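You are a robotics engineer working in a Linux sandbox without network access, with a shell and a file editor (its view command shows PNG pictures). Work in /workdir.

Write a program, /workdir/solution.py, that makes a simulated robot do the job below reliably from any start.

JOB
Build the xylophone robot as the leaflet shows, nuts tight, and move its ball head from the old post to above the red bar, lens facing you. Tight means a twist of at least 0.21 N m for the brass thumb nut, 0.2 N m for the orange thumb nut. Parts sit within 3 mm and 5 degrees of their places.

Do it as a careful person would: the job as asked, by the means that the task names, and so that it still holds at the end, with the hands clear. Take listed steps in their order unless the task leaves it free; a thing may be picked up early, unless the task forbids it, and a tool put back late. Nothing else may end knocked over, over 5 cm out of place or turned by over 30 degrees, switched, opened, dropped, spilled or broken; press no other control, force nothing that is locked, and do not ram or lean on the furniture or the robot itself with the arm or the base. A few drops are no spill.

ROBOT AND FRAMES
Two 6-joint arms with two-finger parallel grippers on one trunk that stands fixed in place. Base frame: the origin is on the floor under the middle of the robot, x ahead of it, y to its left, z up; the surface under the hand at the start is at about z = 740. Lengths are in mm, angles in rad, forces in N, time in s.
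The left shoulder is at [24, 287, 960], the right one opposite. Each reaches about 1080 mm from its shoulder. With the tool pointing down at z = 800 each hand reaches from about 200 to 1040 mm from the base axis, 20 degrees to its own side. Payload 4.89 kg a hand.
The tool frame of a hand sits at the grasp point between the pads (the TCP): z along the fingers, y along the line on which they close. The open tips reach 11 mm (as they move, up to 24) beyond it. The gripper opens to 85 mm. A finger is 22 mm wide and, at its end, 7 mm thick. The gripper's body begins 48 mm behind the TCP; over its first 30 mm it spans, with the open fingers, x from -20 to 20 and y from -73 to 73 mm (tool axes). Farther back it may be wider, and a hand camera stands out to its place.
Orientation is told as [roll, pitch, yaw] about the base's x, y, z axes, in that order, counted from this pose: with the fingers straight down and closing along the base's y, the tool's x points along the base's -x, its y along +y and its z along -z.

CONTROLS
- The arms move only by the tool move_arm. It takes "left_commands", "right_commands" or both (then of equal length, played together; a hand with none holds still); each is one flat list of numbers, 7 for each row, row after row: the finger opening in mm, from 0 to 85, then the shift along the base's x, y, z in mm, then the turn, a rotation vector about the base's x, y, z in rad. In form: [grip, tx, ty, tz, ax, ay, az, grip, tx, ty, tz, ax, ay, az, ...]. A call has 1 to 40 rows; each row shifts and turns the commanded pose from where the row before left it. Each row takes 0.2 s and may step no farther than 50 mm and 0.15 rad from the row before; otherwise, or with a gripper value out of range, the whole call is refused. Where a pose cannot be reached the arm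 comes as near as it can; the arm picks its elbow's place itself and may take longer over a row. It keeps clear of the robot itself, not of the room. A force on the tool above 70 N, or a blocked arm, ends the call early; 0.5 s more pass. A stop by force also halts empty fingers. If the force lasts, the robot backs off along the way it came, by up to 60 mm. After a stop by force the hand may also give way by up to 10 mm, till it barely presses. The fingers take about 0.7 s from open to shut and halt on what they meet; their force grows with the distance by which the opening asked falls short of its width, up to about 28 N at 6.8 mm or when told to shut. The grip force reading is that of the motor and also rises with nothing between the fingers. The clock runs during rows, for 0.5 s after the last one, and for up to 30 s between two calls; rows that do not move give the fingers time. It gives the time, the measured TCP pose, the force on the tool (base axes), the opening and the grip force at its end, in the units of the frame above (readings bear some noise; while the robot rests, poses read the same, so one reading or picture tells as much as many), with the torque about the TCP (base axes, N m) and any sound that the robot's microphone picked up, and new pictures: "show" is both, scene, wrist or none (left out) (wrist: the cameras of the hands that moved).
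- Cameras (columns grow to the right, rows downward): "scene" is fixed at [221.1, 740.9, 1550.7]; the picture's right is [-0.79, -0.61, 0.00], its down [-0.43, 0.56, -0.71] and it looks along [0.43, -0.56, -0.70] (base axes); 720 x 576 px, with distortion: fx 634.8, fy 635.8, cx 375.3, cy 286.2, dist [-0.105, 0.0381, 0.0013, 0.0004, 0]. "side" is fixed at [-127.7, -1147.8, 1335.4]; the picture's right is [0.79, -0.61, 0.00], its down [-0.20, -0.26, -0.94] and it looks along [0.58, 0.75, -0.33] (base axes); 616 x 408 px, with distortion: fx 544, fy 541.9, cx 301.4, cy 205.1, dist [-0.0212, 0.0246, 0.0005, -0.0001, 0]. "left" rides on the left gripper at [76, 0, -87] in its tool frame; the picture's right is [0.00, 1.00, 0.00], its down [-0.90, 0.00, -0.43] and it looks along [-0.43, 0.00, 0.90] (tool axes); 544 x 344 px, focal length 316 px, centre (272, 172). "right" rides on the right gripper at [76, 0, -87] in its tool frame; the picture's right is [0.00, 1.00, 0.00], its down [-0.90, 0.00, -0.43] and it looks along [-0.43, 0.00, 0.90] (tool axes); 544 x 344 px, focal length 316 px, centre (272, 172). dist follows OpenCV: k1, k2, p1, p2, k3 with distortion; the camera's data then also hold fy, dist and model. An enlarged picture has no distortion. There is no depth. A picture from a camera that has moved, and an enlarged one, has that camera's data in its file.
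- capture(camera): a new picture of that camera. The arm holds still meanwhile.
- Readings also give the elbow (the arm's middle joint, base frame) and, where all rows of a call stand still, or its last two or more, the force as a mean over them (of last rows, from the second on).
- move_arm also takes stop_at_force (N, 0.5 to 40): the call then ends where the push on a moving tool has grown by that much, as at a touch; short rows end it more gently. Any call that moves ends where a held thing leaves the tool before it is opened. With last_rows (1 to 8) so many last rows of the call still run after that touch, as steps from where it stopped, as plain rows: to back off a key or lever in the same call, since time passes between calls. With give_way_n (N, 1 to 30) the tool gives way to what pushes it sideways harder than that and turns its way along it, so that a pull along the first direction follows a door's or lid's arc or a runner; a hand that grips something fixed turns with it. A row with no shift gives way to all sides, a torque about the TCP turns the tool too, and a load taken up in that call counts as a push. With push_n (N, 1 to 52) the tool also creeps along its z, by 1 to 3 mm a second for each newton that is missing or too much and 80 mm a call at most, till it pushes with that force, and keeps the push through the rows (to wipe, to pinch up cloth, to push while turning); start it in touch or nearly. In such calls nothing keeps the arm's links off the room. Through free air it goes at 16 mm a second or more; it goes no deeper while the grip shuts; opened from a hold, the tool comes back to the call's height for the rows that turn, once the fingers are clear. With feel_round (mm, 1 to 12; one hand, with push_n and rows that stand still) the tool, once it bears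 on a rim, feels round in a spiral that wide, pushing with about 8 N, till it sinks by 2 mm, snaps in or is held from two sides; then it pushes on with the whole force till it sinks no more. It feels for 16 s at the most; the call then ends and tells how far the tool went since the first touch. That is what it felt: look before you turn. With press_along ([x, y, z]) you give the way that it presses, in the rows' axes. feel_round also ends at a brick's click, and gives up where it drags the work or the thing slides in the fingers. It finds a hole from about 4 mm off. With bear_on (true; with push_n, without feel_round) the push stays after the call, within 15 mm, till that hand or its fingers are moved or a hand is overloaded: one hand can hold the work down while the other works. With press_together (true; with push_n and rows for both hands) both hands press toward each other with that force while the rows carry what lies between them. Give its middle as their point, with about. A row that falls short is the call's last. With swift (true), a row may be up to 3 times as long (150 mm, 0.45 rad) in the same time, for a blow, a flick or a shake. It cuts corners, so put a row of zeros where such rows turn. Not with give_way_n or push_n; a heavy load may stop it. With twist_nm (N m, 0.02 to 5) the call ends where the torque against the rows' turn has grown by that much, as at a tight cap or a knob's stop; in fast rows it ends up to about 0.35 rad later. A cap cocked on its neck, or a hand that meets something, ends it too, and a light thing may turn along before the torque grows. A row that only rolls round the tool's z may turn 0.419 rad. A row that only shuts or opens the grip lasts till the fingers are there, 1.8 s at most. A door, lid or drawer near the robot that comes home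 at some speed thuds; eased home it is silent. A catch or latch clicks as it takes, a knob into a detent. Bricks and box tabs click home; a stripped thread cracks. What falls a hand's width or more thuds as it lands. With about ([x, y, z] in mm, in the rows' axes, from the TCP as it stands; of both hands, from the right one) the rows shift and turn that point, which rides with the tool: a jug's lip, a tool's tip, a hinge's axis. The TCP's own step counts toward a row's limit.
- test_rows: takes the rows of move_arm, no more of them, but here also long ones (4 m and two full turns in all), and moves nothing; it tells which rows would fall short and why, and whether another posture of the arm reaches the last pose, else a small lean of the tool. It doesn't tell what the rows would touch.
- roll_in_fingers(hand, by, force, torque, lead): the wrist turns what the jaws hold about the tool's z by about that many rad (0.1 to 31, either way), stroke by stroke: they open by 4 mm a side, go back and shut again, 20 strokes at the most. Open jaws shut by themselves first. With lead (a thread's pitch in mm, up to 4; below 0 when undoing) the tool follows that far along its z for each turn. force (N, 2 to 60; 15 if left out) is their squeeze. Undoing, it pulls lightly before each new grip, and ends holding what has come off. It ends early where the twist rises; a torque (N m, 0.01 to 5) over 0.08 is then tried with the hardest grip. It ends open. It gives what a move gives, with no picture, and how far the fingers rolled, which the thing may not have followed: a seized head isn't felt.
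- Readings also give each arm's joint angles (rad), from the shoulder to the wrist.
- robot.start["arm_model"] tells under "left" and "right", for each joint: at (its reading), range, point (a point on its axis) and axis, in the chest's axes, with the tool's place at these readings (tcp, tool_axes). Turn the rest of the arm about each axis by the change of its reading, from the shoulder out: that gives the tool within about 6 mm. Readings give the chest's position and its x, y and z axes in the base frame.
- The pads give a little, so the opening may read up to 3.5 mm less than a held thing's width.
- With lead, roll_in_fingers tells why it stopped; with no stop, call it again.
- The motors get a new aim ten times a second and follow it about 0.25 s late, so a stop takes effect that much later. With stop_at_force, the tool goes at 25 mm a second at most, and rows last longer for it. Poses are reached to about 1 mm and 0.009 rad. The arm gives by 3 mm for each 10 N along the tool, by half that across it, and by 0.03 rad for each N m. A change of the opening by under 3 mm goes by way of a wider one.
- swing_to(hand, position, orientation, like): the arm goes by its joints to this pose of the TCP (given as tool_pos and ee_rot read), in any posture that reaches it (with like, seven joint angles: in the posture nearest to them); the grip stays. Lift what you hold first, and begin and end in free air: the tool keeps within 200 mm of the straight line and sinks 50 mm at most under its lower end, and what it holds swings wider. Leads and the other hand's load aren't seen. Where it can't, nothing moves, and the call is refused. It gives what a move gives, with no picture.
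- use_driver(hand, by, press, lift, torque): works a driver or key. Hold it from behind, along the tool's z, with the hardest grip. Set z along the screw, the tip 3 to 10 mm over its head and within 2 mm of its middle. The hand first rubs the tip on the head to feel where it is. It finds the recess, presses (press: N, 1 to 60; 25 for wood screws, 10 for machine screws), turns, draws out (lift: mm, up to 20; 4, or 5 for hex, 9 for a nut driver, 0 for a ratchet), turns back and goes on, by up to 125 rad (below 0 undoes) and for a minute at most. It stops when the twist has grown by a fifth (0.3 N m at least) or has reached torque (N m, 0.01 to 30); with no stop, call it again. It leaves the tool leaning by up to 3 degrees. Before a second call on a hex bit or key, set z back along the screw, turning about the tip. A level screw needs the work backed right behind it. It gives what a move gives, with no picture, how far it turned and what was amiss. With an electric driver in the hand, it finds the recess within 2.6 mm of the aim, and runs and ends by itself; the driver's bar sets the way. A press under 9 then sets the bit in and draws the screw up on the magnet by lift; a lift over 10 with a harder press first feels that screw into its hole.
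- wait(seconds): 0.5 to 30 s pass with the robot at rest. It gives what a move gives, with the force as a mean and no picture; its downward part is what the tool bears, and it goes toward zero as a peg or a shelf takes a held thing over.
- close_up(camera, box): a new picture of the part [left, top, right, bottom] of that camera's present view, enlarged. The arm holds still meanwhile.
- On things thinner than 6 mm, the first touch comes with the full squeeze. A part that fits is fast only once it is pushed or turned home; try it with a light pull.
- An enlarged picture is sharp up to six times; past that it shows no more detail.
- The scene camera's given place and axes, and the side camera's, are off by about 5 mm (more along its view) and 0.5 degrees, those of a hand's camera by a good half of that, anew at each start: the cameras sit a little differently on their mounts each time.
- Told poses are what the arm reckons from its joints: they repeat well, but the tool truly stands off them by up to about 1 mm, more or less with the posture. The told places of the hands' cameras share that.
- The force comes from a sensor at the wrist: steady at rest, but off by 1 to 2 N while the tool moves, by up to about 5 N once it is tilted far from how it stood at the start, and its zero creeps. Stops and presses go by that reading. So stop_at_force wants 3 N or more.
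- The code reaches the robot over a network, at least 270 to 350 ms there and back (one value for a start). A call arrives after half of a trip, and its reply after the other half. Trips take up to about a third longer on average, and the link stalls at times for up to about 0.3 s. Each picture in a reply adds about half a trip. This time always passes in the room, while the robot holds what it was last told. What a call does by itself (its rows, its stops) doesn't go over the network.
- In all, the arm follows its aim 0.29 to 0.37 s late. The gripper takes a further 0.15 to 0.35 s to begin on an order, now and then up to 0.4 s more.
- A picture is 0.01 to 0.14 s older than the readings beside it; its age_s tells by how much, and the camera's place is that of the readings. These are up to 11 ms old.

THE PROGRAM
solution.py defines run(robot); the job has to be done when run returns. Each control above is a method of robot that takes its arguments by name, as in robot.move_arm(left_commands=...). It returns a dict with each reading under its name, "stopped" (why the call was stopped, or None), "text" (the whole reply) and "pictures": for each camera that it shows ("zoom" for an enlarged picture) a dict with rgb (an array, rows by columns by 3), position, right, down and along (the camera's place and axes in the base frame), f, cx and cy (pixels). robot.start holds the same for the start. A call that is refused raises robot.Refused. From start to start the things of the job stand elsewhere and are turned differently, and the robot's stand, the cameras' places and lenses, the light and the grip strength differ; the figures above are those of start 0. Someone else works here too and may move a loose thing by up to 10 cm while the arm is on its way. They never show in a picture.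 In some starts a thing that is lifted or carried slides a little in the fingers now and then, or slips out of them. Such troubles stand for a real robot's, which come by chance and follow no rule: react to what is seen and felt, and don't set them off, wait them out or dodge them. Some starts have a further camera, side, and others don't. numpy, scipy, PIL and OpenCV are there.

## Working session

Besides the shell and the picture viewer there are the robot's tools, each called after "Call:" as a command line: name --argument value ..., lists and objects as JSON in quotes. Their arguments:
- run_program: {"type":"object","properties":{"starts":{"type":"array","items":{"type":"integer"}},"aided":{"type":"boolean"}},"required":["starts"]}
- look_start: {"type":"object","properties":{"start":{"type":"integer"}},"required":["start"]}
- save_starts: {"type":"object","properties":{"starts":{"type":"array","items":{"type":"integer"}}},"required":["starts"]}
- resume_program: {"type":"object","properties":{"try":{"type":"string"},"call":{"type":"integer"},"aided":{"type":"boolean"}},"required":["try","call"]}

Start 0 reads:
time: 0.0
left_tool_pos: [539.7, 153.0, 1120.0]
left_ee_rot: [0.0, 0.0, 0.002]
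left_contact_force: [0.0, 0.0, 0.0]
left_ft_torque: [0.0, 0.0, 0.0]
left_gripper_width: 85.2
left_grip_force: 0.1
left_joint angles: [0.262, 0.096, 0.0, 1.529, 1.625, 1.571, 0.262]
left_elbow: [97.8, 403.2, 1382.9]
right_tool_pos: [551.8, -363.7, 1030.7]
right_ee_rot: [0.0, 0.0, 0.0]
right_contact_force: [0.0, 0.0, 0.0]
right_ft_torque: [0.0, 0.0, 0.0]
right_gripper_width: 85.2
right_grip_force: 0.1
right_joint angles: [-0.161, 0.002, 0.0, 1.859, 1.861, 1.571, -0.161]
right_elbow: [62.1, -413.0, 1384.9]
chest position: [-0.1, 0.0, 960.1]
chest axes: [[1.0, 0.0, 0.0], [0.0, 1.0, 0.0], [0.0, 0.0, 1.0]]
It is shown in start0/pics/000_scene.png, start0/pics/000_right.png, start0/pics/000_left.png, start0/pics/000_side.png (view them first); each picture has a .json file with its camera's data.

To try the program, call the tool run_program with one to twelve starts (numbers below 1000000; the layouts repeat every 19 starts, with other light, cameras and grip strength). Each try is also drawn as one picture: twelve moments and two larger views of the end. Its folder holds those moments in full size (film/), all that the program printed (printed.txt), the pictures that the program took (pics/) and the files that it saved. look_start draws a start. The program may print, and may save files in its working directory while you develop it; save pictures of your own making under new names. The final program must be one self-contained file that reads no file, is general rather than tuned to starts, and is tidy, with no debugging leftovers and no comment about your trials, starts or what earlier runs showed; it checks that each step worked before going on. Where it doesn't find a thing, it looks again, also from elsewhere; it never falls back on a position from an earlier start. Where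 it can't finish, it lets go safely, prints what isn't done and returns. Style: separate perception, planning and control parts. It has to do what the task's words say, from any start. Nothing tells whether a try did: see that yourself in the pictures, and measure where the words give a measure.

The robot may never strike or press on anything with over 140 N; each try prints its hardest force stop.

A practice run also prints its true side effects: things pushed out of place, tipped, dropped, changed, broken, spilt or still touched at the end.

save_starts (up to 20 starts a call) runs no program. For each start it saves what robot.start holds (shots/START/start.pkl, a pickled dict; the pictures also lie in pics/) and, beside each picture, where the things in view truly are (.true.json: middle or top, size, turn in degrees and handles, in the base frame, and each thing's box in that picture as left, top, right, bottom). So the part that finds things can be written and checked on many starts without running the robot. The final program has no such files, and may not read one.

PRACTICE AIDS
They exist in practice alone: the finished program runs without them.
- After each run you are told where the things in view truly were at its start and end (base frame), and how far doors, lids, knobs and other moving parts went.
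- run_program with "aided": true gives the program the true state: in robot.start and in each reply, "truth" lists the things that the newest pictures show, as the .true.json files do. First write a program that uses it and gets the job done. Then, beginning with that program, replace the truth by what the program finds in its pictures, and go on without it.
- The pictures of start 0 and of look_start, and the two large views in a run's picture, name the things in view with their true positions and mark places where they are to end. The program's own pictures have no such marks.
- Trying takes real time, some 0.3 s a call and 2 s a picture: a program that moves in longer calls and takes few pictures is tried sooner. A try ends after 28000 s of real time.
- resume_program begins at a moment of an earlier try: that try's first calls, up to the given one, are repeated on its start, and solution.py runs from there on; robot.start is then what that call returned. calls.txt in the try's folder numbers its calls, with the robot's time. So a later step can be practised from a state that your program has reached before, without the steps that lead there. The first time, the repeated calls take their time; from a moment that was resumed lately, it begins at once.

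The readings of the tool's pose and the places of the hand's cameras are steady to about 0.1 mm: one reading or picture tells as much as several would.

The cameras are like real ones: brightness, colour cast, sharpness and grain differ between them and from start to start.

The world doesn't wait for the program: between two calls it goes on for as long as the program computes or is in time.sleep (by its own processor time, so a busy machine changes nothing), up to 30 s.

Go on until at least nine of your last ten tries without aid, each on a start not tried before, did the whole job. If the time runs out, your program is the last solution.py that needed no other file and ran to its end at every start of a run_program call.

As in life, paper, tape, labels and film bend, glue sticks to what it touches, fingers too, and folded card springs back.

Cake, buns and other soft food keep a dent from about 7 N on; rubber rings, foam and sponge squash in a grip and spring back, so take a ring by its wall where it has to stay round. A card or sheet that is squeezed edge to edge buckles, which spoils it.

```bash
cd /workdir; ls -laR . | head -60; for f in start0/pics/*.json; do echo $f; cat $f; echo; done; nproc; free -g; python3 -c "import cv2,numpy,scipy;print(cv2.__version__,numpy.__version__,scipy.__version__)"
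```

```text
.:
total 16
drwxr-xr-x  4 agent agent 4096 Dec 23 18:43 .
drwxr-xr-x 22 root  root  4096 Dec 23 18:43 ..
drwxr-xr-x  2 agent agent 4096 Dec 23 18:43 pics
drwxr-xr-x  3 agent agent 4096 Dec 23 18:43 start0

./pics:
total 8
drwxr-xr-x 2 agent agent 4096 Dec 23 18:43 .
drwxr-xr-x 4 agent agent 4096 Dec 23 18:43 ..

./start0:
total 12
drwxr-xr-x 3 agent agent 4096 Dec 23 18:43 .
drwxr-xr-x 4 agent agent 4096 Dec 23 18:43 ..
drwxr-xr-x 2 agent agent 4096 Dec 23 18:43 pics

./start0/pics:
total 1372
drwxr-xr-x 2 agent agent   4096 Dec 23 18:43 .
drwxr-xr-x 3 agent agent   4096 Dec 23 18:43 ..
-rw-r--r-- 1 agent agent    194 Jan  1  1970 000_left.json
-rw-r--r-- 1 agent agent 278077 Jan  1  1970 000_left.png
-rw-r--r-- 1 agent agent    192 Jan  1  1970 000_right.json
-rw-r--r-- 1 agent agent 225863 Jan  1  1970 000_right.png
-rw-r--r-- 1 agent agent    272 Jan  1  1970 000_scene.json
-rw-r--r-- 1 agent agent 512553 Jan  1  1970 000_scene.png
-rw-r--r-- 1 agent agent    274 Jan  1  1970 000_side.json
-rw-r--r-- 1 agent agent 355764 Jan  1  1970 000_side.png
start0/pics/000_left.json
{"position": [463.3, 152.7, 1206.4], "right": [-0.0018, 1.0, -0.0007], "down": [0.9029, 0.0019, 0.4301], "along": [0.4301, 0.0002, -0.9029], "f": 316.0, "cx": 272.0, "cy": 172.0, "age_s": 0.123}
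start0/pics/000_right.json
{"position": [475.8, -363.1, 1117.6], "right": [-0.0008, 1.0, -0.0005], "down": [0.9026, 0.001, 0.4305], "along": [0.4305, -0.0, -0.9026], "f": 316.0, "cx": 272.0, "cy": 172.0, "age_s": 0.107}
start0/pics/000_scene.json
{"position": [221.1, 740.9, 1550.7], "right": [-0.7921, -0.6104, 0.0], "down": [-0.4286, 0.5563, -0.7119], "along": [0.4345, -0.564, -0.7022], "f": 634.8, "cx": 375.3, "cy": 286.2, "fy": 635.8, "dist": [-0.105, 0.0381, 0.0013, 0.0004, 0], "model": "radial", "age_s": 0.12}
start0/pics/000_side.json
{"position": [-127.7, -1147.8, 1335.4], "right": [0.7932, -0.609, 0.0], "down": [-0.2, -0.2605, -0.9445], "along": [0.5752, 0.7492, -0.3285], "f": 544.0, "cx": 301.4, "cy": 205.1, "fy": 541.9, "dist": [-0.0212, 0.0246, 0.0005, -0.0001, 0], "model": "radial", "age_s": 0.125}
2
               total        used        free      shared  buff/cache   available
Mem:               3           0           3           0           0           3
Swap:              0           0           0
4.12.0 2.3.5 1.16.1
```

View /workdir/start0/pics/000_scene.png

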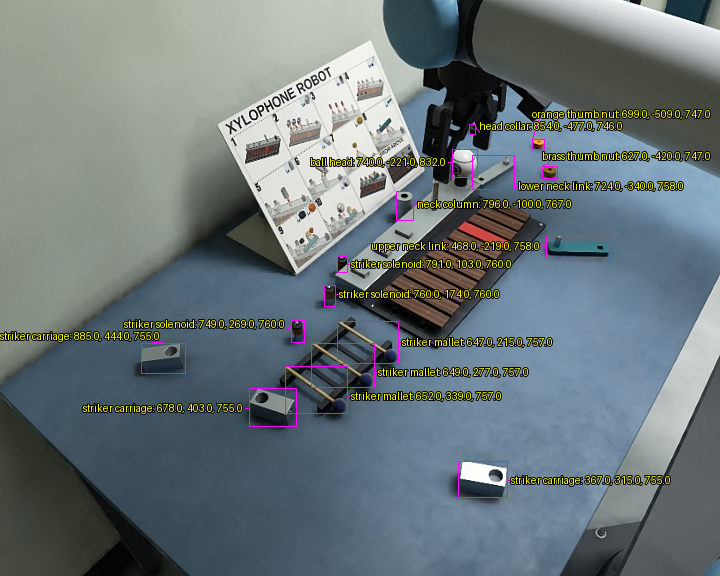

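View /workdir/start0/pics/000_right.png

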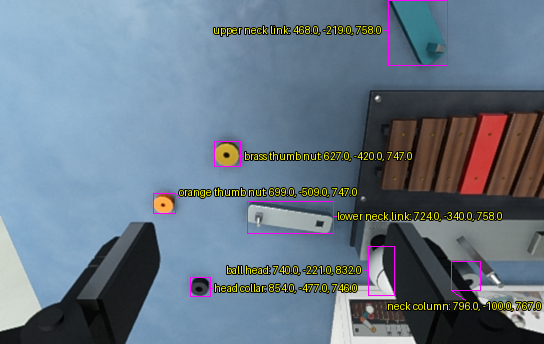

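View /workdir/start0/pics/000_left.png

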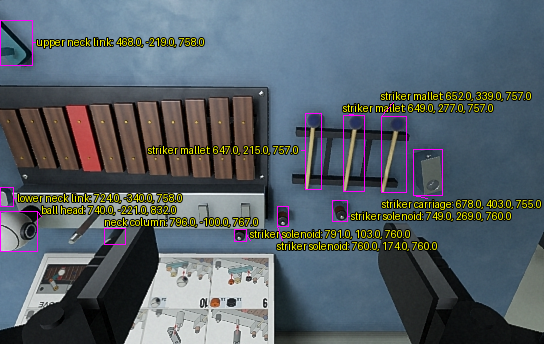

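View /workdir/start0/pics/000_side.png

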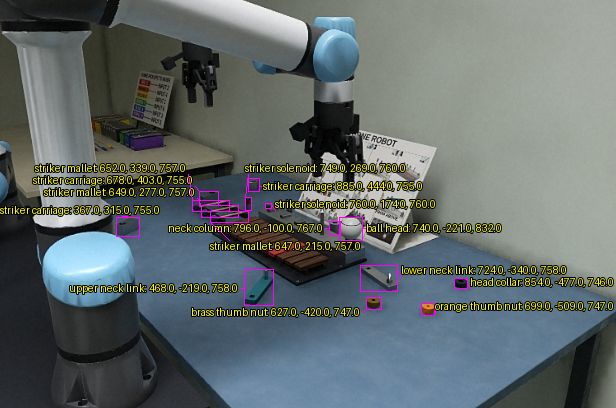

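Call:
save_starts --starts '[0,1,2,3,4,5,6,7,8,9,10,11,12,13,14,15,16,17,18]'

```text
shots/0: start.pkl, pics/000_scene.true.json, pics/000_right.true.json, pics/000_left.true.json, pics/000_side.true.json
shots/1: start.pkl, pics/000_scene.true.json, pics/000_right.true.json, pics/000_left.true.json, pics/000_side.true.json
shots/2: start.pkl, pics/000_scene.true.json, pics/000_right.true.json, pics/000_left.true.json, pics/000_side.true.json
shots/3: start.pkl, pics/000_scene.true.json, pics/000_right.true.json, pics/000_left.true.json, pics/000_side.true.json
shots/4: start.pkl, pics/000_scene.true.json, pics/000_right.true.json, pics/000_left.true.json, pics/000_side.true.json
shots/5: start.pkl, pics/000_scene.true.json, pics/000_right.true.json, pics/000_left.true.json, pics/000_side.true.json
shots/6: start.pkl, pics/000_scene.true.json, pics/000_right.true.json, pics/000_left.true.json, pics/000_side.true.json
shots/7: start.pkl, pics/000_scene.true.json, pics/000_right.true.json, pics/000_left.true.json, pics/000_side.true.json
shots/8: start.pkl, pics/000_scene.true.json, pics/000_right.true.json, pics/000_left.true.json, pics/000_side.true.json
shots/9: start.pkl, pics/000_scene.true.json, pics/000_right.true.json, pics/000_left.true.json, pics/000_side.true.json
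shots/10: start.pkl, pics/000_scene.true.json, pics/000_right.true.json, pics/000_left.true.json, pics/000_side.true.json
shots/11: start.pkl, pics/000_scene.true.json, pics/000_right.true.json, pics/000_left.true.json, pics/000_side.true.json
shots/12: start.pkl, pics/000_scene.true.json, pics/000_right.true.json, pics/000_left.true.json, pics/000_side.true.json
shots/13: start.pkl, pics/000_scene.true.json, pics/000_right.true.json, pics/000_left.true.json, pics/000_side.true.json
shots/14: start.pkl, pics/000_scene.true.json, pics/000_right.true.json, pics/000_left.true.json, pics/000_side.true.json
shots/15: start.pkl, pics/000_scene.true.json, pics/000_right.true.json, pics/000_left.true.json, pics/000_side.true.json
shots/16: start.pkl, pics/000_scene.true.json, pics/000_right.true.json, pics/000_left.true.json, pics/000_side.true.json
shots/17: start.pkl, pics/000_scene.true.json, pics/000_right.true.json, pics/000_left.true.json, pics/000_side.true.json
shots/18: start.pkl, pics/000_scene.true.json, pics/000_right.true.json, pics/000_left.true.json, pics/000_side.true.json
```

```bash
cd /workdir; ls -R shots | head -40; cat shots/0/pics/*scene*.true.json 2>/dev/null || find shots/0 -name '*.true.json' | head -1 | xargs cat
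```

```text
shots:
0
1
10
11
12
13
14
15
16
17
18
2
3
4
5
6
7
8
9

shots/0:
pics
start.pkl

shots/0/pics:
000_left.json
000_left.png
000_left.true.json
000_right.json
000_right.png
000_right.true.json
000_scene.json
000_scene.png
000_scene.true.json
000_side.json
000_side.png
000_side.true.json

shots/1:
{"time_s": 0.0, "things": [{"name": "neck column", "centre": [796.0, -100.0, 767.0], "size": [32.0, 32.0, 55.0], "yaw": 95.0, "tilt": 0, "foot_top_z": [740.0, 795.0], "box": [396, 191, 413, 220]}, {"name": "lower neck link", "centre": [724.0, -340.0, 758.0], "size": [115.0, 28.0, 36.0], "yaw": -100.0, "tilt": 0, "foot_top_z": [740.0, 776.0], "box": [472, 155, 514, 189]}, {"name": "upper neck link", "centre": [468.0, -219.0, 758.0], "size": [115.0, 28.0, 37.0], "yaw": 35.0, "tilt": 0, "foot_top_z": [740.0, 777.0], "box": [546, 235, 609, 257]}, {"name": "head collar", "centre": [854.0, -477.0, 746.0], "size": [28.0, 28.0, 12.0], "yaw": -106.0, "tilt": 0, "foot_top_z": [740.0, 752.0], "box": [469, 124, 475, 134]}, {"name": "ball head", "centre": [740.0, -221.0, 832.0], "size": [56.0, 58.0, 52.0], "yaw": 180.0, "tilt": 0, "foot_top_z": [806.0, 857.0], "box": [452, 149, 477, 177]}, {"name": "striker carriage", "centre": [885.0, 444.0, 755.0], "size": [28.0, 61.0, 31.0], "yaw": 137.0, "tilt": 0, "foot_top_z": [740.0, 771.0], "box": [141, 343, 185, 373]}, {"name": "striker solenoid", "centre": [791.0, 103.0, 760.0], "size": [18.0, 18.0, 41.0], "yaw": 140.0, "tilt": 0, "foot_top_z": [740.0, 781.0], "box": [337, 256, 347, 272]}, {"name": "striker mallet", "centre": [647.0, 215.0, 757.0], "size": [22.0, 21.0, 125.0], "yaw": -92.0, "tilt": 90, "foot_top_z": [744.0, 770.0], "box": [337, 321, 398, 363]}, {"name": "striker carriage", "centre": [367.0, 315.0, 755.0], "size": [28.0, 61.0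, 31.0], "yaw": 115.0, "tilt": 0, "foot_top_z": [740.0, 771.0], "box": [458, 461, 507, 497]}, {"name": "striker solenoid", "centre": [760.0, 174.0, 760.0], "size": [18.0, 18.0, 41.0], "yaw": -57.0, "tilt": 0, "foot_top_z": [740.0, 781.0], "box": [324, 285, 335, 306]}, {"name": "striker mallet", "centre": [649.0, 277.0, 757.0], "size": [22.0, 21.0, 125.0], "yaw": -92.0, "tilt": 90, "foot_top_z": [744.0, 770.0], "box": [311, 343, 374, 387]}, {"name": "striker carriage", "centre": [678.0, 403.0, 755.0], "size": [28.0, 61.0, 31.0], "yaw": -73.0, "tilt": 0, "foot_top_z": [740.0, 771.0], "box": [249, 388, 296, 426]}, {"name": "striker solenoid", "centre": [749.0, 269.0, 760.0], "size": [18.0, 18.0, 41.0], "yaw": 153.0, "tilt": 0, "foot_top_z": [740.0, 781.0], "box": [291, 320, 304, 342]}, {"name": "striker mallet", "centre": [652.0, 339.0, 757.0], "size": [22.0, 21.0, 125.0], "yaw": -92.0, "tilt": 90, "foot_top_z": [744.0, 770.0], "box": [285, 366, 347, 413]}, {"name": "brass thumb nut", "centre": [627.0, -420.0, 747.0], "size": [30.0, 30.0, 15.0], "yaw": -157.0, "tilt": 0, "foot_top_z": [740.0, 755.0], "box": [542, 166, 557, 178]}, {"name": "orange thumb nut", "centre": [699.0, -509.0, 747.0], "size": [26.0, 26.0, 15.0], "yaw": -49.0, "tilt": 0, "foot_top_z": [740.0, 755.0], "box": [532, 139, 544, 149]}]}
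```

```bash
cd /workdir; cat > /tmp/a.py <<'E'
import pickle,json,numpy as np
s=pickle.load(open('shots/0/start.pkl','rb'))
for k,v in s.items():
    if k=='pictures':
        for c,p in v.items(): print(c,{a:(b.shape if a=='rgb' else b) for a,b in p.items()})
    else: print(k,v)
for i in range(19):
    s=pickle.load(open(f'shots/{i}/start.pkl','rb'))
    print('---',i,s['left_tool_pos'],s['right_tool_pos'],s['left_ee_rot'],s['right_ee_rot'],s['chest position'],[ (c,p['rgb'].shape,np.round(p['position']).tolist(),p['f']) for c,p in s['pictures'].items()])
E
python3 /tmp/a.py
cat > solution.py <<'E'
def run(robot):
    r=robot.close_up(camera="scene",box=[210,35,430,285])
    print(r['text'])
    for b in ([225,110,325,210],[290,70,390,170],[250,180,350,280],[320,130,420,230],[330,150,560,340],[270,300,420,420]):
        r=robot.close_up(camera="scene",box=b)
E
```

```text
stopped None
text time: 0.0
left_tool_pos: [539.7, 153.0, 1120.0]
left_ee_rot: [0.0, 0.0, 0.002]
left_contact_force: [0.0, 0.0, 0.0]
left_ft_torque: [0.0, 0.0, 0.0]
left_gripper_width: 85.2
left_grip_force: 0.1
left_joint angles: [0.262, 0.096, 0.0, 1.529, 1.625, 1.571, 0.262]
left_elbow: [97.8, 403.2, 1382.9]
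right_tool_pos: [551.8, -363.7, 1030.7]
right_ee_rot: [0.0, 0.0, 0.0]
right_contact_force: [0.0, 0.0, 0.0]
right_ft_torque: [0.0, 0.0, 0.0]
right_gripper_width: 85.2
right_grip_force: 0.1
right_joint angles: [-0.161, 0.002, 0.0, 1.859, 1.861, 1.571, -0.161]
right_elbow: [62.1, -413.0, 1384.9]
chest position: [-0.1, 0.0, 960.1]
chest axes: [[1.0, 0.0, 0.0], [0.0, 1.0, 0.0], [0.0, 0.0, 1.0]]
time 0.0
left_tool_pos [539.7, 153.0, 1120.0]
left_ee_rot [0.0, 0.0, 0.002]
left_contact_force [0.0, 0.0, 0.0]
left_ft_torque [0.0, 0.0, 0.0]
left_gripper_width 85.2
left_grip_force 0.1
left_joint angles [0.262, 0.096, 0.0, 1.529, 1.625, 1.571, 0.262]
left_elbow [97.8, 403.2, 1382.9]
right_tool_pos [551.8, -363.7, 1030.7]
right_ee_rot [0.0, 0.0, 0.0]
right_contact_force [0.0, 0.0, 0.0]
right_ft_torque [0.0, 0.0, 0.0]
right_gripper_width 85.2
right_grip_force 0.1
right_joint angles [-0.161, 0.002, 0.0, 1.859, 1.861, 1.571, -0.161]
right_elbow [62.1, -413.0, 1384.9]
chest position [-0.1, 0.0, 960.1]
chest axes [[1.0, 0.0, 0.0], [0.0, 1.0, 0.0], [0.0, 0.0, 1.0]]
scene {'position': array([ 221.1,  740.9, 1550.7]), 'right': array([-0.7921, -0.6104,  0.    ]), 'down': array([-0.4286,  0.5563, -0.7119]), 'along': array([ 0.4345, -0.564 , -0.7022]), 'f': 634.8, 'cx': 375.3, 'cy': 286.2, 'fy': 635.8, 'dist': array([-0.105 ,  0.0381,  0.0013,  0.0004,  0.    ]), 'model': 'radial', 'age_s': 0.12, 'rgb': (576, 720, 3)}
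right {'position': array([ 475.8, -363.1, 1117.6]), 'right': array([-8.e-04,  1.e+00, -5.e-04]), 'down': array([0.9026, 0.001 , 0.4305]), 'along': array([ 0.4305, -0.    , -0.9026]), 'f': 316.0, 'cx': 272.0, 'cy': 172.0, 'age_s': 0.107, 'rgb': (344, 544, 3)}
left {'position': array([ 463.3,  152.7, 1206.4]), 'right': array([-1.8e-03,  1.0e+00, -7.0e-04]), 'down': array([0.9029, 0.0019, 0.4301]), 'along': array([ 4.301e-01,  2.000e-04, -9.029e-01]), 'f': 316.0, 'cx': 272.0, 'cy': 172.0, 'age_s': 0.123, 'rgb': (344, 544, 3)}
side {'position': array([ -127.7, -1147.8,  1335.4]), 'right': array([ 0.7932, -0.609 ,  0.    ]), 'down': array([-0.2   , -0.2605, -0.9445]), 'along': array([ 0.5752,  0.7492, -0.3285]), 'f': 544.0, 'cx': 301.4, 'cy': 205.1, 'fy': 541.9, 'dist': array([-0.0212,  0.0246,  0.0005, -0.0001,  0.    ]), 'model': 'radial', 'age_s': 0.125, 'rgb': (408, 616, 3)}
arm_model {'left': {'at': [0.26128, 0.09617, 0.0, 1.52856, 1.62508, 1.57062, 0.2625], 'range': [[-2.96706, 2.96706], [-1.65806, 1.95477], [0.0, 0.0], [0.03491, 2.86234], [-1.15192, 4.76475], [-2.96706, 2.96706], [-3.05433, 3.05433]], 'point': [[60.0, 420.0, 0.0], [24.4, 286.7, 0.0], [24.4, 286.7, 0.0], [97.6, 402.7, 423.0], [475.7, 301.6, 401.9], [442.9, 178.9, 401.9], [539.6, 153.0, 302.0]], 'axis': [[0.0, 0.0, -1.0], [0.2583, 0.9661, 0.0], [0.0, 0.0, 0.0], [0.2583, 0.9661, 0.0], [-0.2583, -0.9661, 0.0], [0.9661, -0.2583, 0.0004], [-0.0003, 0.0003, 1.0]], 'slides': [False, False, False, False, False, False, False], 'tcp': [539.6, 153.0, 159.9], 'tool_axes': [[-1.0, -0.0013, -0.0003], [-0.0013, 1.0, -0.0003], [0.0003, -0.0003, -1.0]]}, 'right': {'at': [-0.16005, 0.00209, 0.0, 1.85878, 1.86139, 1.5708, -0.1604], 'range': [[-2.96706, 2.96706], [-1.65806, 1.95477], [0.0, 0.0], [0.03491, 2.86234], [-1.15192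, 4.76475], [-2.96706, 2.96706], [-3.05433, 3.05433]], 'point': [[60.0, -420.0, 0.0], [82.0, -283.8, 0.0], [82.0, -283.8, 0.0], [62.0, -413.2, 425.0], [432.9, -473.1, 312.9], [453.1, -347.7, 312.9], [551.9, -363.6, 212.9]], 'axis': [[0.0, 0.0, 1.0], [0.1593, 0.9872, 0.0], [0.0, 0.0, 0.0], [0.1593, 0.9872, 0.0], [-0.1593, -0.9872, 0.0], [-0.9872, 0.1593, -0.0005], [0.0005, 0.0, -1.0]], 'slides': [False, False, False, False, False, False, False], 'tcp': [551.9, -363.7, 70.9], 'tool_axes': [[-1.0, -0.0003, -0.0005], [-0.0003, 1.0, 0.0], [0.0005, 0.0, -1.0]]}}
--- 0 [539.7, 153.0, 1120.0] [551.8, -363.7, 1030.7] [0.0, 0.0, 0.002] [0.0, 0.0, 0.0] [-0.1, 0.0, 960.1] [('scene', (576, 720, 3), [221.0, 741.0, 1551.0], 634.8), ('right', (344, 544, 3), [476.0, -363.0, 1118.0], 316.0), ('left', (344, 544, 3), [463.0, 153.0, 1206.0], 316.0), ('side', (408, 616, 3), [-128.0, -1148.0, 1335.0], 544.0)]
--- 1 [527.4, 191.0, 1058.4] [519.3, -213.3, 1056.2] [-0.002, 0.0, 0.0] [-0.002, -0.002, -0.002] [-0.1, -0.1, 959.9] [('scene', (576, 720, 3), [97.0, -666.0, 2073.0], 719.5), ('right', (344, 544, 3), [443.0, -214.0, 1143.0], 316.0), ('left', (344, 544, 3), [451.0, 191.0, 1145.0], 316.0), ('side', (408, 616, 3), [266.0, 944.0, 1160.0], 481.7)]
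--- 2 [556.9, 289.4, 1051.7] [544.2, -131.6, 1114.4] [0.0, 0.0, 0.001] [0.0, 0.002, 0.0] [0.0, -0.0, 959.9] [('scene', (576, 720, 3), [833.0, -572.0, 1742.0], 546.8), ('right', (344, 544, 3), [467.0, -131.0, 1201.0], 316.0), ('left', (344, 544, 3), [481.0, 289.0, 1138.0], 316.0), ('side', (408, 616, 3), [-12.0, 1238.0, 1476.0], 544.0)]
--- 3 [525.6, 195.5, 1135.0] [546.4, -326.8, 1065.3] [0.0, 0.0, 0.0] [0.0, 0.0, 0.0] [-0.1, 0.0, 960.0] [('scene', (576, 720, 3), [922.0, -615.0, 1738.0], 489.6), ('right', (344, 544, 3), [469.0, -328.0, 1152.0], 316.0), ('left', (344, 544, 3), [450.0, 196.0, 1221.0], 316.0), ('side', (408, 616, 3), [245.0, 827.0, 1188.0], 501.8)]
--- 4 [523.2, 200.4, 1058.5] [528.2, -187.4, 1056.0] [-0.002, -0.002, 0.0] [0.001, 0.001, 0.0] [0.0, -0.0, 960.0] [('scene', (576, 720, 3), [386.0, 801.0, 1474.0], 559.6), ('right', (344, 544, 3), [453.0, -187.0, 1142.0], 316.0), ('left', (344, 544, 3), [447.0, 200.0, 1144.0], 316.0), ('side', (408, 616, 3), [294.0, -804.0, 1340.0], 493.8)]
--- 5 [587.5, 242.0, 1139.5] [595.6, -266.2, 1049.3] [0.0, 0.0, -0.002] [0.0, 0.0, 0.0] [0.1, 0.1, 959.8] [('scene', (576, 720, 3), [770.0, -516.0, 1738.0], 540.9), ('right', (344, 544, 3), [519.0, -265.0, 1136.0], 316.0), ('left', (344, 544, 3), [511.0, 242.0, 1226.0], 316.0), ('side', (408, 616, 3), [136.0, -1115.0, 1315.0], 544.0)]
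--- 6 [587.0, 240.5, 1046.1] [633.0, -218.1, 1066.9] [0.0, 0.0, 0.0] [0.0, 0.0, -0.002] [0.1, -0.0, 960.0] [('scene', (576, 720, 3), [910.0, 839.0, 1529.0], 536.0), ('right', (344, 544, 3), [557.0, -218.0, 1153.0], 316.0), ('left', (344, 544, 3), [510.0, 240.0, 1133.0], 316.0), ('side', (408, 616, 3), [-12.0, -754.0, 1240.0], 544.0)]
--- 7 [590.4, 214.4, 1064.8] [564.6, -310.8, 1046.8] [0.0, 0.0, 0.0] [0.0, 0.0, 0.0] [-0.0, -0.0, 960.1] [('scene', (576, 720, 3), [728.0, 696.0, 1616.0], 497.2), ('right', (344, 544, 3), [487.0, -310.0, 1133.0], 316.0), ('left', (344, 544, 3), [514.0, 214.0, 1151.0], 316.0), ('side', (408, 616, 3), [214.0, 844.0, 1251.0], 417.1)]
--- 8 [572.2, 226.0, 1038.3] [683.1, -404.9, 1043.0] [0.002, -0.004, -0.002] [-0.002, 0.0, -0.002] [0.1, -0.1, 960.1] [('scene', (576, 720, 3), [1006.0, 669.0, 1567.0], 505.3), ('right', (344, 544, 3), [607.0, -406.0, 1130.0], 316.0), ('left', (344, 544, 3), [496.0, 226.0, 1124.0], 316.0), ('side', (408, 616, 3), [221.0, -1358.0, 1305.0], 544.0)]
--- 9 [498.7, 255.9, 1073.6] [525.4, -194.5, 1109.9] [0.0, 0.0, -0.002] [0.0, 0.0, 0.0] [-0.1, 0.0, 960.0] [('scene', (576, 720, 3), [429.0, 695.0, 1599.0], 583.1), ('right', (344, 544, 3), [448.0, -194.0, 1196.0], 316.0), ('left', (344, 544, 3), [422.0, 256.0, 1160.0], 316.0), ('side', (408, 616, 3), [210.0, -768.0, 1318.0], 541.3)]
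--- 10 [531.6, 177.9, 1056.4] [629.7, -249.2, 1085.8] [0.0, 0.0, -0.002] [0.0, 0.0, -0.002] [0.0, -0.0, 959.9] [('scene', (576, 720, 3), [768.0, 1075.0, 1825.0], 657.7), ('right', (344, 544, 3), [552.0, -249.0, 1172.0], 316.0), ('left', (344, 544, 3), [455.0, 178.0, 1143.0], 316.0), ('side', (408, 616, 3), [-426.0, 1330.0, 1464.0], 544.0)]
--- 11 [585.0, 206.5, 1053.7] [496.2, -260.0, 1115.4] [0.0, 0.0, 0.0] [0.002, -0.002, -0.001] [-0.0, 0.0, 960.0] [('scene', (576, 720, 3), [-272.0, -1384.0, 1895.0], 719.5), ('right', (344, 544, 3), [419.0, -260.0, 1202.0], 316.0), ('left', (344, 544, 3), [509.0, 207.0, 1140.0], 316.0), ('side', (408, 616, 3), [19.0, 802.0, 1203.0], 544.0)]
--- 12 [662.8, 228.8, 1030.1] [499.2, -255.1, 1084.2] [0.0, 0.0, -0.002] [0.0, 0.0, -0.002] [0.1, -0.0, 960.0] [('scene', (576, 720, 3), [791.0, -621.0, 1800.0], 482.1), ('right', (344, 544, 3), [423.0, -254.0, 1171.0], 316.0), ('left', (344, 544, 3), [586.0, 229.0, 1117.0], 316.0), ('side', (408, 616, 3), [150.0, -949.0, 1309.0], 505.7)]
--- 13 [501.4, 251.2, 1134.8] [534.5, -169.0, 1051.9] [0.0, 0.0, -0.003] [0.0, 0.0, -0.002] [0.1, 0.0, 959.8] [('scene', (576, 720, 3), [840.0, -535.0, 1788.0], 459.8), ('right', (344, 544, 3), [459.0, -169.0, 1138.0], 316.0), ('left', (344, 544, 3), [425.0, 251.0, 1221.0], 316.0), ('side', (408, 616, 3), [-124.0, 728.0, 1214.0], 477.7)]
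--- 14 [588.5, 383.0, 1040.5] [545.3, -130.4, 1099.6] [0.0, 0.0, -0.001] [0.002, -0.002, -0.002] [0.0, -0.1, 960.1] [('scene', (576, 720, 3), [230.0, -792.0, 1450.0], 585.6), ('right', (344, 544, 3), [468.0, -130.0, 1186.0], 316.0), ('left', (344, 544, 3), [512.0, 383.0, 1127.0], 316.0), ('side', (408, 616, 3), [-48.0, 1270.0, 1184.0], 544.0)]
--- 15 [621.4, 444.1, 1056.2] [554.9, -76.7, 1107.7] [0.0, 0.002, 0.0] [0.0, 0.0, 0.002] [-0.0, 0.2, 959.9] [('scene', (576, 720, 3), [746.0, -622.0, 1628.0], 510.5), ('right', (344, 544, 3), [478.0, -76.0, 1194.0], 316.0), ('left', (344, 544, 3), [546.0, 444.0, 1143.0], 316.0), ('side', (408, 616, 3), [-27.0, 810.0, 1198.0], 463.7)]
--- 16 [607.0, 267.4, 1077.0] [513.0, -225.8, 1135.4] [-0.002, -0.002, -0.004] [0.002, 0.002, -0.002] [0.0, -0.1, 960.0] [('scene', (576, 720, 3), [212.0, -648.0, 1449.0], 583.1), ('right', (344, 544, 3), [436.0, -226.0, 1222.0], 316.0), ('left', (344, 544, 3), [531.0, 268.0, 1164.0], 316.0), ('side', (408, 616, 3), [82.0, 1218.0, 1446.0], 544.0)]
--- 17 [508.0, 237.2, 1104.6] [509.8, -232.1, 1119.7] [0.0, 0.0, 0.0] [0.002, 0.0, 0.0] [-0.0, 0.1, 960.0] [('scene', (576, 720, 3), [523.0, 562.0, 1737.0], 517.5), ('right', (344, 544, 3), [434.0, -232.0, 1206.0], 316.0), ('left', (344, 544, 3), [432.0, 237.0, 1191.0], 316.0), ('side', (408, 616, 3), [322.0, -750.0, 1209.0], 513.2)]
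--- 18 [535.1, 262.8, 1130.7] [651.5, -339.1, 1118.8] [0.0, 0.0, 0.0] [0.0, 0.0, -0.002] [0.0, -0.0, 959.9] [('scene', (576, 720, 3), [916.0, -690.0, 1553.0], 471.7), ('right', (344, 544, 3), [574.0, -339.0, 1205.0], 316.0), ('left', (344, 544, 3), [459.0, 263.0, 1217.0], 316.0), ('side', (408, 616, 3), [118.0, -705.0, 1265.0], 439.3)]
```

Call:
run_program --starts '[0]' --aided true

```text
start 0: the program ran to its end; ended at 4 s after 7 calls; force stops 0; side effects: none; picture: runs/002_start0/film.png
truly, at the start (base frame, mm): neck column middle [796.0, -100.0, 767.0], turned 95.0 degrees; lower neck link middle [724.0, -340.0, 758.0], turned -100.0 degrees; upper neck link middle [468.0, -219.0, 758.0], turned 35.0 degrees; head collar middle [854.0, -477.0, 746.0], turned -106.0 degrees; ball head middle [740.0, -221.0, 832.0], turned 180.0 degrees; striker carriage middle [885.0, 444.0, 755.0], turned 137.0 degrees; striker solenoid middle [791.0, 103.0, 760.0], turned 140.0 degrees; striker mallet middle [647.0, 215.0, 757.0], turned -92.0 degrees; striker carriage middle [367.0, 315.0, 755.0], turned 115.0 degrees; striker solenoid middle [760.0, 174.0, 760.0], turned -57.0 degrees; striker mallet middle [649.0, 277.0, 757.0], turned -92.0 degrees; striker carriage middle [678.0, 403.0, 755.0], turned -73.0 degrees; striker solenoid middle [749.0, 269.0, 760.0], turned 153.0 degrees; striker mallet middle [652.0, 339.0, 757.0], turned -92.0 degrees; brass thumb nut middle [627.0, -420.0, 747.0], turned -157.0 degrees; orange thumb nut middle [699.0, -509.0, 747.0], turned -49.0 degrees
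truly, at the end (base frame, mm): neck column middle [796.0, -100.0, 767.0], turned 95.0 degrees; lower neck link middle [724.0, -340.0, 758.0], turned -100.0 degrees; upper neck link middle [468.0, -219.0, 758.0], turned 35.0 degrees; head collar middle [854.0, -477.0, 746.0], turned -106.0 degrees; ball head middle [740.0, -221.0, 832.0], turned 180.0 degrees; striker carriage middle [885.0, 444.0, 755.0], turned 137.0 degrees; striker solenoid middle [791.0, 103.0, 760.0], turned 140.0 degrees; striker mallet middle [647.0, 215.0, 757.0], turned -92.0 degrees; striker carriage middle [367.0, 315.0, 755.0], turned 115.0 degrees; striker solenoid middle [760.0, 174.0, 760.0], turned -57.0 degrees; striker mallet middle [649.0, 277.0, 757.0], turned -92.0 degrees; striker carriage middle [678.0, 403.0, 755.0], turned -73.0 degrees; striker solenoid middle [749.0, 269.0, 760.0], turned 153.0 degrees; striker mallet middle [652.0, 339.0, 757.0], turned -92.0 degrees; brass thumb nut middle [627.0, -420.0, 747.0], turned -157.0 degrees; orange thumb nut middle [699.0, -509.0, 747.0], turned -49.0 degrees
2.26 times; it has an f, cx and cy of its own
```

```bash
cd /workdir; ls -R runs/002_start0; cat runs/002_start0/calls.txt; cat runs/002_start0/pics/001*.json; python3 -c "
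from PIL import Image;import glob
for f in sorted(glob.glob('runs/002_start0/pics/*.png')): print(f,Image.open(f).size)"
```

```text
runs/002_start0:
calls.txt
film
film.png
pics
printed.txt
solution.py

runs/002_start0/film:
00_0s.png
01_0s.png
02_0s.png
03_0s.png
04_0s.png
05_0s.png
06_4s.png
07_4s.png
08_4s.png
09_4s.png
10_4s.png
11_4s.png

runs/002_start0/pics:
000_left.json
000_left.png
000_right.json
000_right.png
000_scene.json
000_scene.png
000_side.json
000_side.png
001_zoom.json
001_zoom.png
002_zoom.json
002_zoom.png
003_zoom.json
003_zoom.png
004_zoom.json
004_zoom.png
005_zoom.json
005_zoom.png
006_zoom.json
006_zoom.png
007_zoom.json
007_zoom.png
1 0.3 s close_up
2 0.8 s close_up
3 1.5 s close_up
4 2.0 s close_up
5 2.5 s close_up
6 3.1 s close_up
7 3.7 s close_up
{"position": [221.1, 740.9, 1550.7], "right": [-0.7921, -0.6104, 0.0], "down": [-0.4286, 0.5563, -0.7119], "along": [0.4345, -0.564, -0.7022], "f": 1435.0, "cx": 488.6, "cy": 581.3, "age_s": 0.125}runs/002_start0/pics/000_left.png (544, 344)
runs/002_start0/pics/000_right.png (544, 344)
runs/002_start0/pics/000_scene.png (720, 576)
runs/002_start0/pics/000_side.png (616, 408)
runs/002_start0/pics/001_zoom.png (720, 579)
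runs/002_start0/pics/002_zoom.png (720, 579)
runs/002_start0/pics/003_zoom.png (720, 579)
runs/002_start0/pics/004_zoom.png (720, 579)
runs/002_start0/pics/005_zoom.png (720, 579)
runs/002_start0/pics/006_zoom.png (720, 579)
runs/002_start0/pics/007_zoom.png (720, 579)
```

View /workdir/runs/002_start0/film.png

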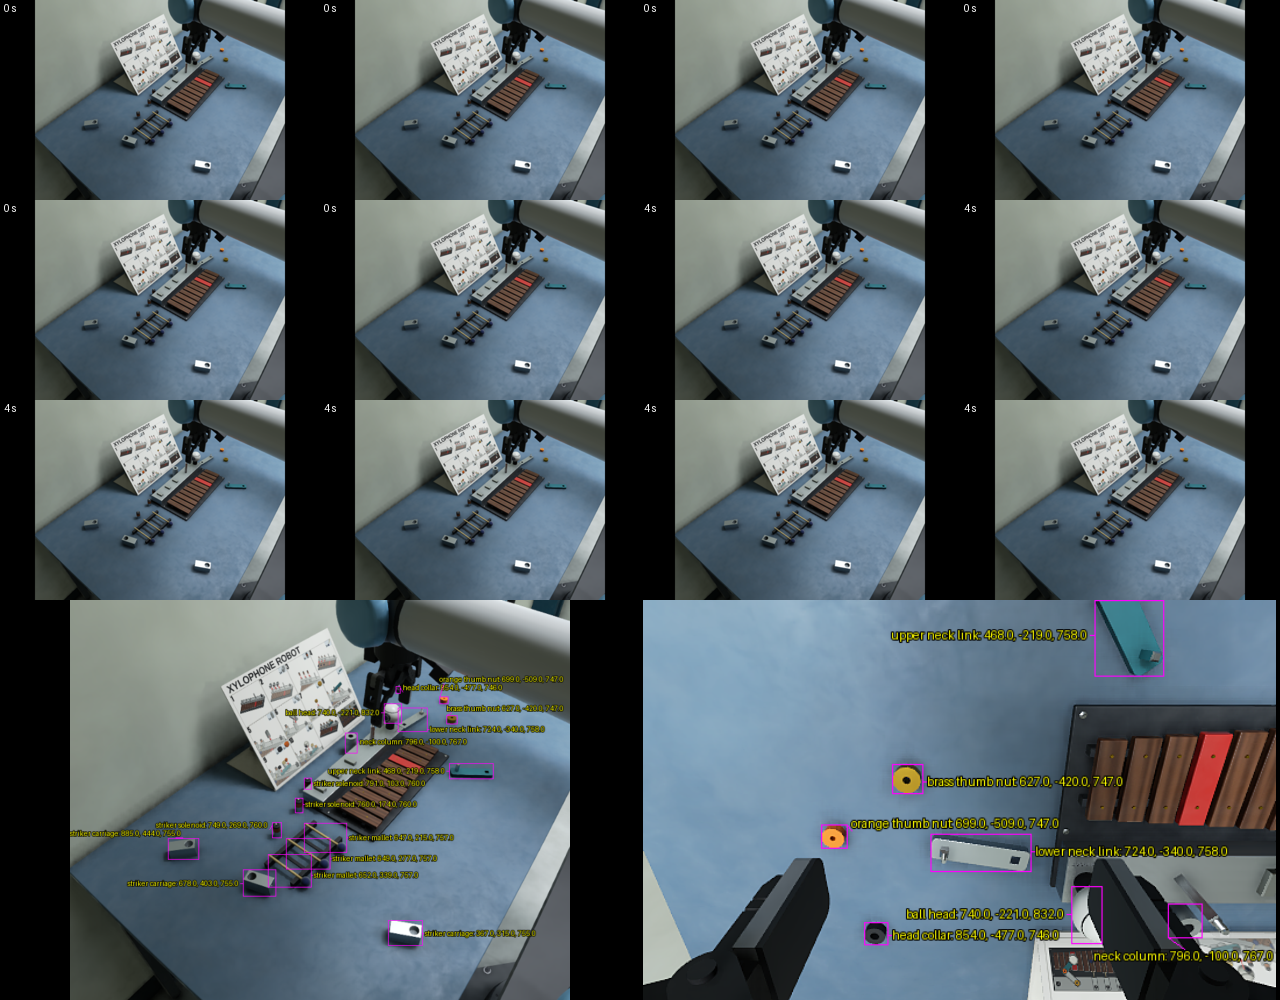

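View /workdir/runs/002_start0/pics/001_zoom.png

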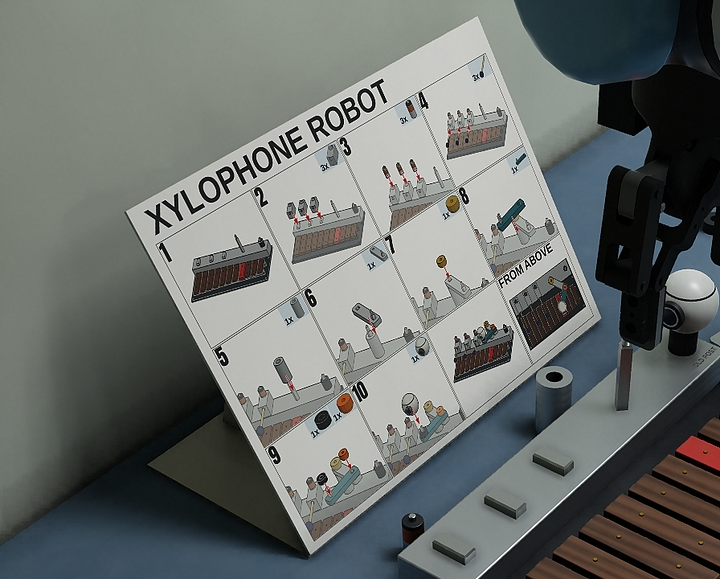

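View /workdir/runs/002_start0/pics/006_zoom.png

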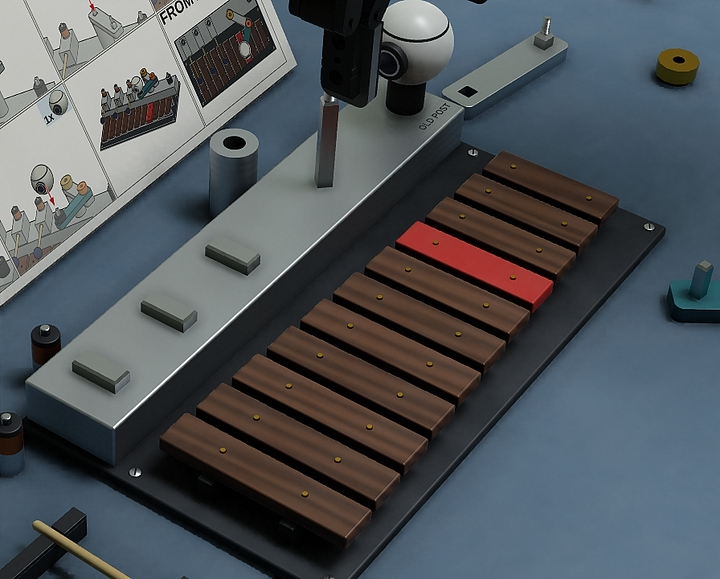

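```bash
cd /workdir; mkdir -p dev; cat > dev/lib0.py <<'E'
import numpy as np, cv2
from scipy.spatial.transform import Rotation as Rot
R0=np.diag([-1.,1.,-1.])
def rot(rpy): return Rot.from_euler('xyz',rpy)
class Bot:
    def __init__(s,robot):
        s.r=robot; s.last=robot.start
        s.pos={h:np.array(robot.start[h+'_tool_pos'],float) for h in('left','right')}
        s.rot={h:rot(robot.start[h+'_ee_rot']) for h in('left','right')}
        s.grip={h:85. for h in('left','right')}
    def go(s,h,p,rpy=None,grip=None,step=45,**kw):
        p=np.array(p,float); R=s.rot[h] if rpy is None else rot(rpy)
        if grip is not None: s.grip[h]=grip
        d=p-s.pos[h]; w=(R*s.rot[h].inv()).as_rotvec()
        n=int(max(1,np.ceil(np.linalg.norm(d)/step),np.ceil(np.linalg.norm(w)/0.14)))
        while n>0:
            m=min(n,40)
            rows=[s.grip[h],*(d/n),*(w/n)]*m
            r=s.r.move_arm(**{h+'_commands':[float(x) for x in rows]},**kw)
            d=d*(n-m)/n; w=w*(n-m)/n; n-=m
        s.pos[h]=p; s.rot[h]=R; s.last=r
        print(h,p,r[h+'_tool_pos'],r[h+'_ee_rot'],r['stopped'])
        return r
    def pix(s,pic,P):
        d=np.array(P)-pic['position']; z=d@pic['along']
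        return np.array([pic['cx']+pic['f']*(d@pic['right'])/z,pic['cy']+pic['f']*(d@pic['down'])/z])
E
cat dev/lib0.py > solution.py; cat >> solution.py <<'E'
def run(robot):
    b=Bot(robot)
    b.go('left',[690,0,1010],[0,-0.65,0])
    r=robot.capture(camera='left'); print(r['text'])
    for y in (0,86,172):
      for x in (100,215,330):
        r=robot.close_up(camera='left',box=[x,y,x+136,y+100])
E
```

```text
(no output)
```

Call:
run_program --starts '[0]' --aided true

```text
start 0: the program ran to its end; ended at 8 s after 11 calls; force stops 0; side effects: none; picture: runs/003_start0/film.png
truly, at the start (base frame, mm): neck column middle [796.0, -100.0, 767.0], turned 95.0 degrees; lower neck link middle [724.0, -340.0, 758.0], turned -100.0 degrees; upper neck link middle [468.0, -219.0, 758.0], turned 35.0 degrees; head collar middle [854.0, -477.0, 746.0], turned -106.0 degrees; ball head middle [740.0, -221.0, 832.0], turned 180.0 degrees; striker carriage middle [885.0, 444.0, 755.0], turned 137.0 degrees; striker solenoid middle [791.0, 103.0, 760.0], turned 140.0 degrees; striker mallet middle [647.0, 215.0, 757.0], turned -92.0 degrees; striker carriage middle [367.0, 315.0, 755.0], turned 115.0 degrees; striker solenoid middle [760.0, 174.0, 760.0], turned -57.0 degrees; striker mallet middle [649.0, 277.0, 757.0], turned -92.0 degrees; striker carriage middle [678.0, 403.0, 755.0], turned -73.0 degrees; striker solenoid middle [749.0, 269.0, 760.0], turned 153.0 degrees; striker mallet middle [652.0, 339.0, 757.0], turned -92.0 degrees; brass thumb nut middle [627.0, -420.0, 747.0], turned -157.0 degrees; orange thumb nut middle [699.0, -509.0, 747.0], turned -49.0 degrees
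truly, at the end (base frame, mm): neck column middle [796.0, -100.0, 767.0], turned 95.0 degrees; lower neck link middle [724.0, -340.0, 758.0], turned -100.0 degrees; upper neck link middle [468.0, -219.0, 758.0], turned 35.0 degrees; head collar middle [854.0, -477.0, 746.0], turned -106.0 degrees; ball head middle [740.0, -221.0, 832.0], turned 180.0 degrees; striker carriage middle [885.0, 444.0, 755.0], turned 137.0 degrees; striker solenoid middle [791.0, 103.0, 760.0], turned 140.0 degrees; striker mallet middle [647.0, 215.0, 757.0], turned -92.0 degrees; striker carriage middle [367.0, 315.0, 755.0], turned 115.0 degrees; striker solenoid middle [760.0, 174.0, 760.0], turned -57.0 degrees; striker mallet middle [649.0, 277.0, 757.0], turned -92.0 degrees; striker carriage middle [678.0, 403.0, 755.0], turned -73.0 degrees; striker solenoid middle [749.0, 269.0, 760.0], turned 153.0 degrees; striker mallet middle [652.0, 339.0, 757.0], turned -92.0 degrees; brass thumb nut middle [627.0, -420.0, 747.0], turned -157.0 degrees; orange thumb nut middle [699.0, -509.0, 747.0], turned -49.0 degrees
left [ 690.    0. 1010.] [689.0, 0.3, 1010.6] [0.007, -0.644, -0.009] None
taken
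```

```bash
cd /workdir; ls runs/003_start0/pics; cat runs/003_start0/pics/003*.json
```

```text
000_left.json
000_left.png
000_right.json
000_right.png
000_scene.json
000_scene.png
000_side.json
000_side.png
002_left.json
002_left.png
003_zoom.json
003_zoom.png
004_zoom.json
004_zoom.png
005_zoom.json
005_zoom.png
006_zoom.json
006_zoom.png
007_zoom.json
007_zoom.png
009_zoom.json
009_zoom.png
010_zoom.json
010_zoom.png
011_zoom.json
011_zoom.png
012_zoom.json
012_zoom.png
{"position": [576.1, 0.2, 1032.7], "right": [0.0027, 1.0, -0.0015], "down": [0.4603, 0.0001, 0.8878], "along": [0.8878, -0.0031, -0.4603], "f": 1086.9, "cx": 629.8, "cy": 591.7, "age_s": 0.12}
```

View /workdir/runs/003_start0/pics/001_left.png

```text
The path /workdir/runs/003_start0/pics/001_left.png does not exist. Please provide a valid path.
```

```bash
cd /workdir; python3 -c "
from PIL import Image
im=Image.open('runs/003_start0/pics/002_left.png').rotate(180).resize((1088,688));im.save('/tmp/v.png')
print(Image.open('runs/003_start0/pics/003_zoom.png').size)"
```

```text
(544, 344)
```

View /tmp/v.png

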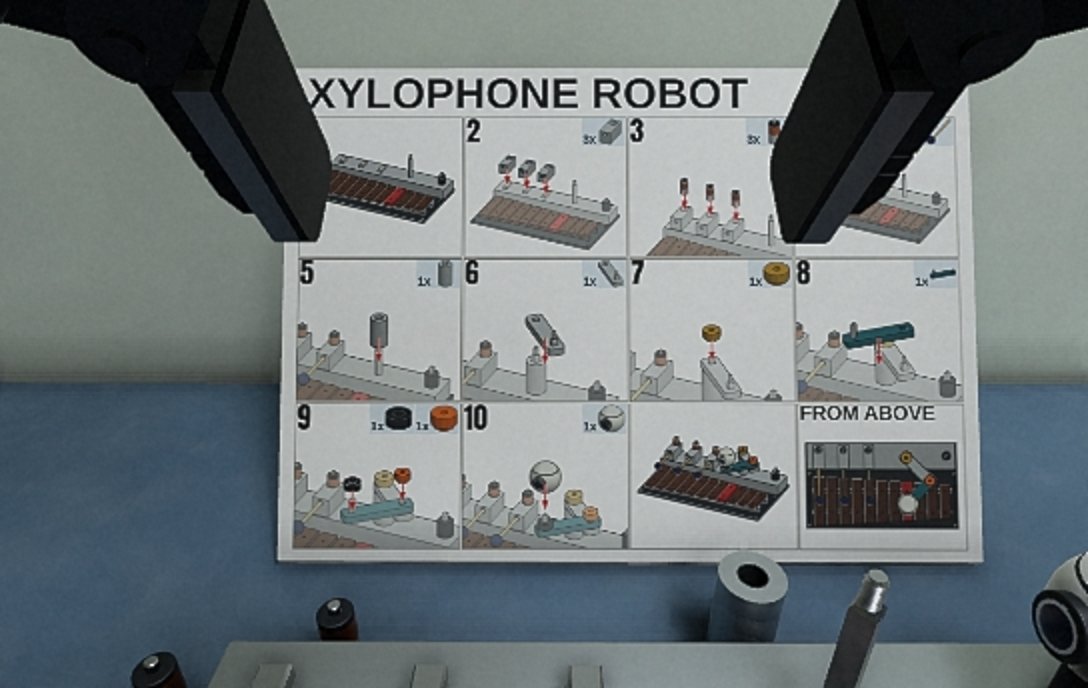

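```bash
cd /workdir; cat dev/lib0.py > solution.py; cat >> solution.py <<'E'
def run(robot):
    b=Bot(robot)
    b.go('left',[690,0,1010],[0,-0.65,0])
    for row in (2,1,0):
      for col in range(4):
        if row==0 and col==0: b.go('left',[690,0,1075],[0,-0.65,0])
        x=544-(298+166*col+83)/2
        y=344-(118+143*row+72)/2
        if row==0: y-=58
        r=robot.close_up(camera='left',box=[x-57,y-38,x+57,y+38])
        cv2.imwrite(f'p{row}{col}.png',r['pictures']['zoom']['rgb'][::-1,::-1,::-1])
E
```

```text
(no output)
```

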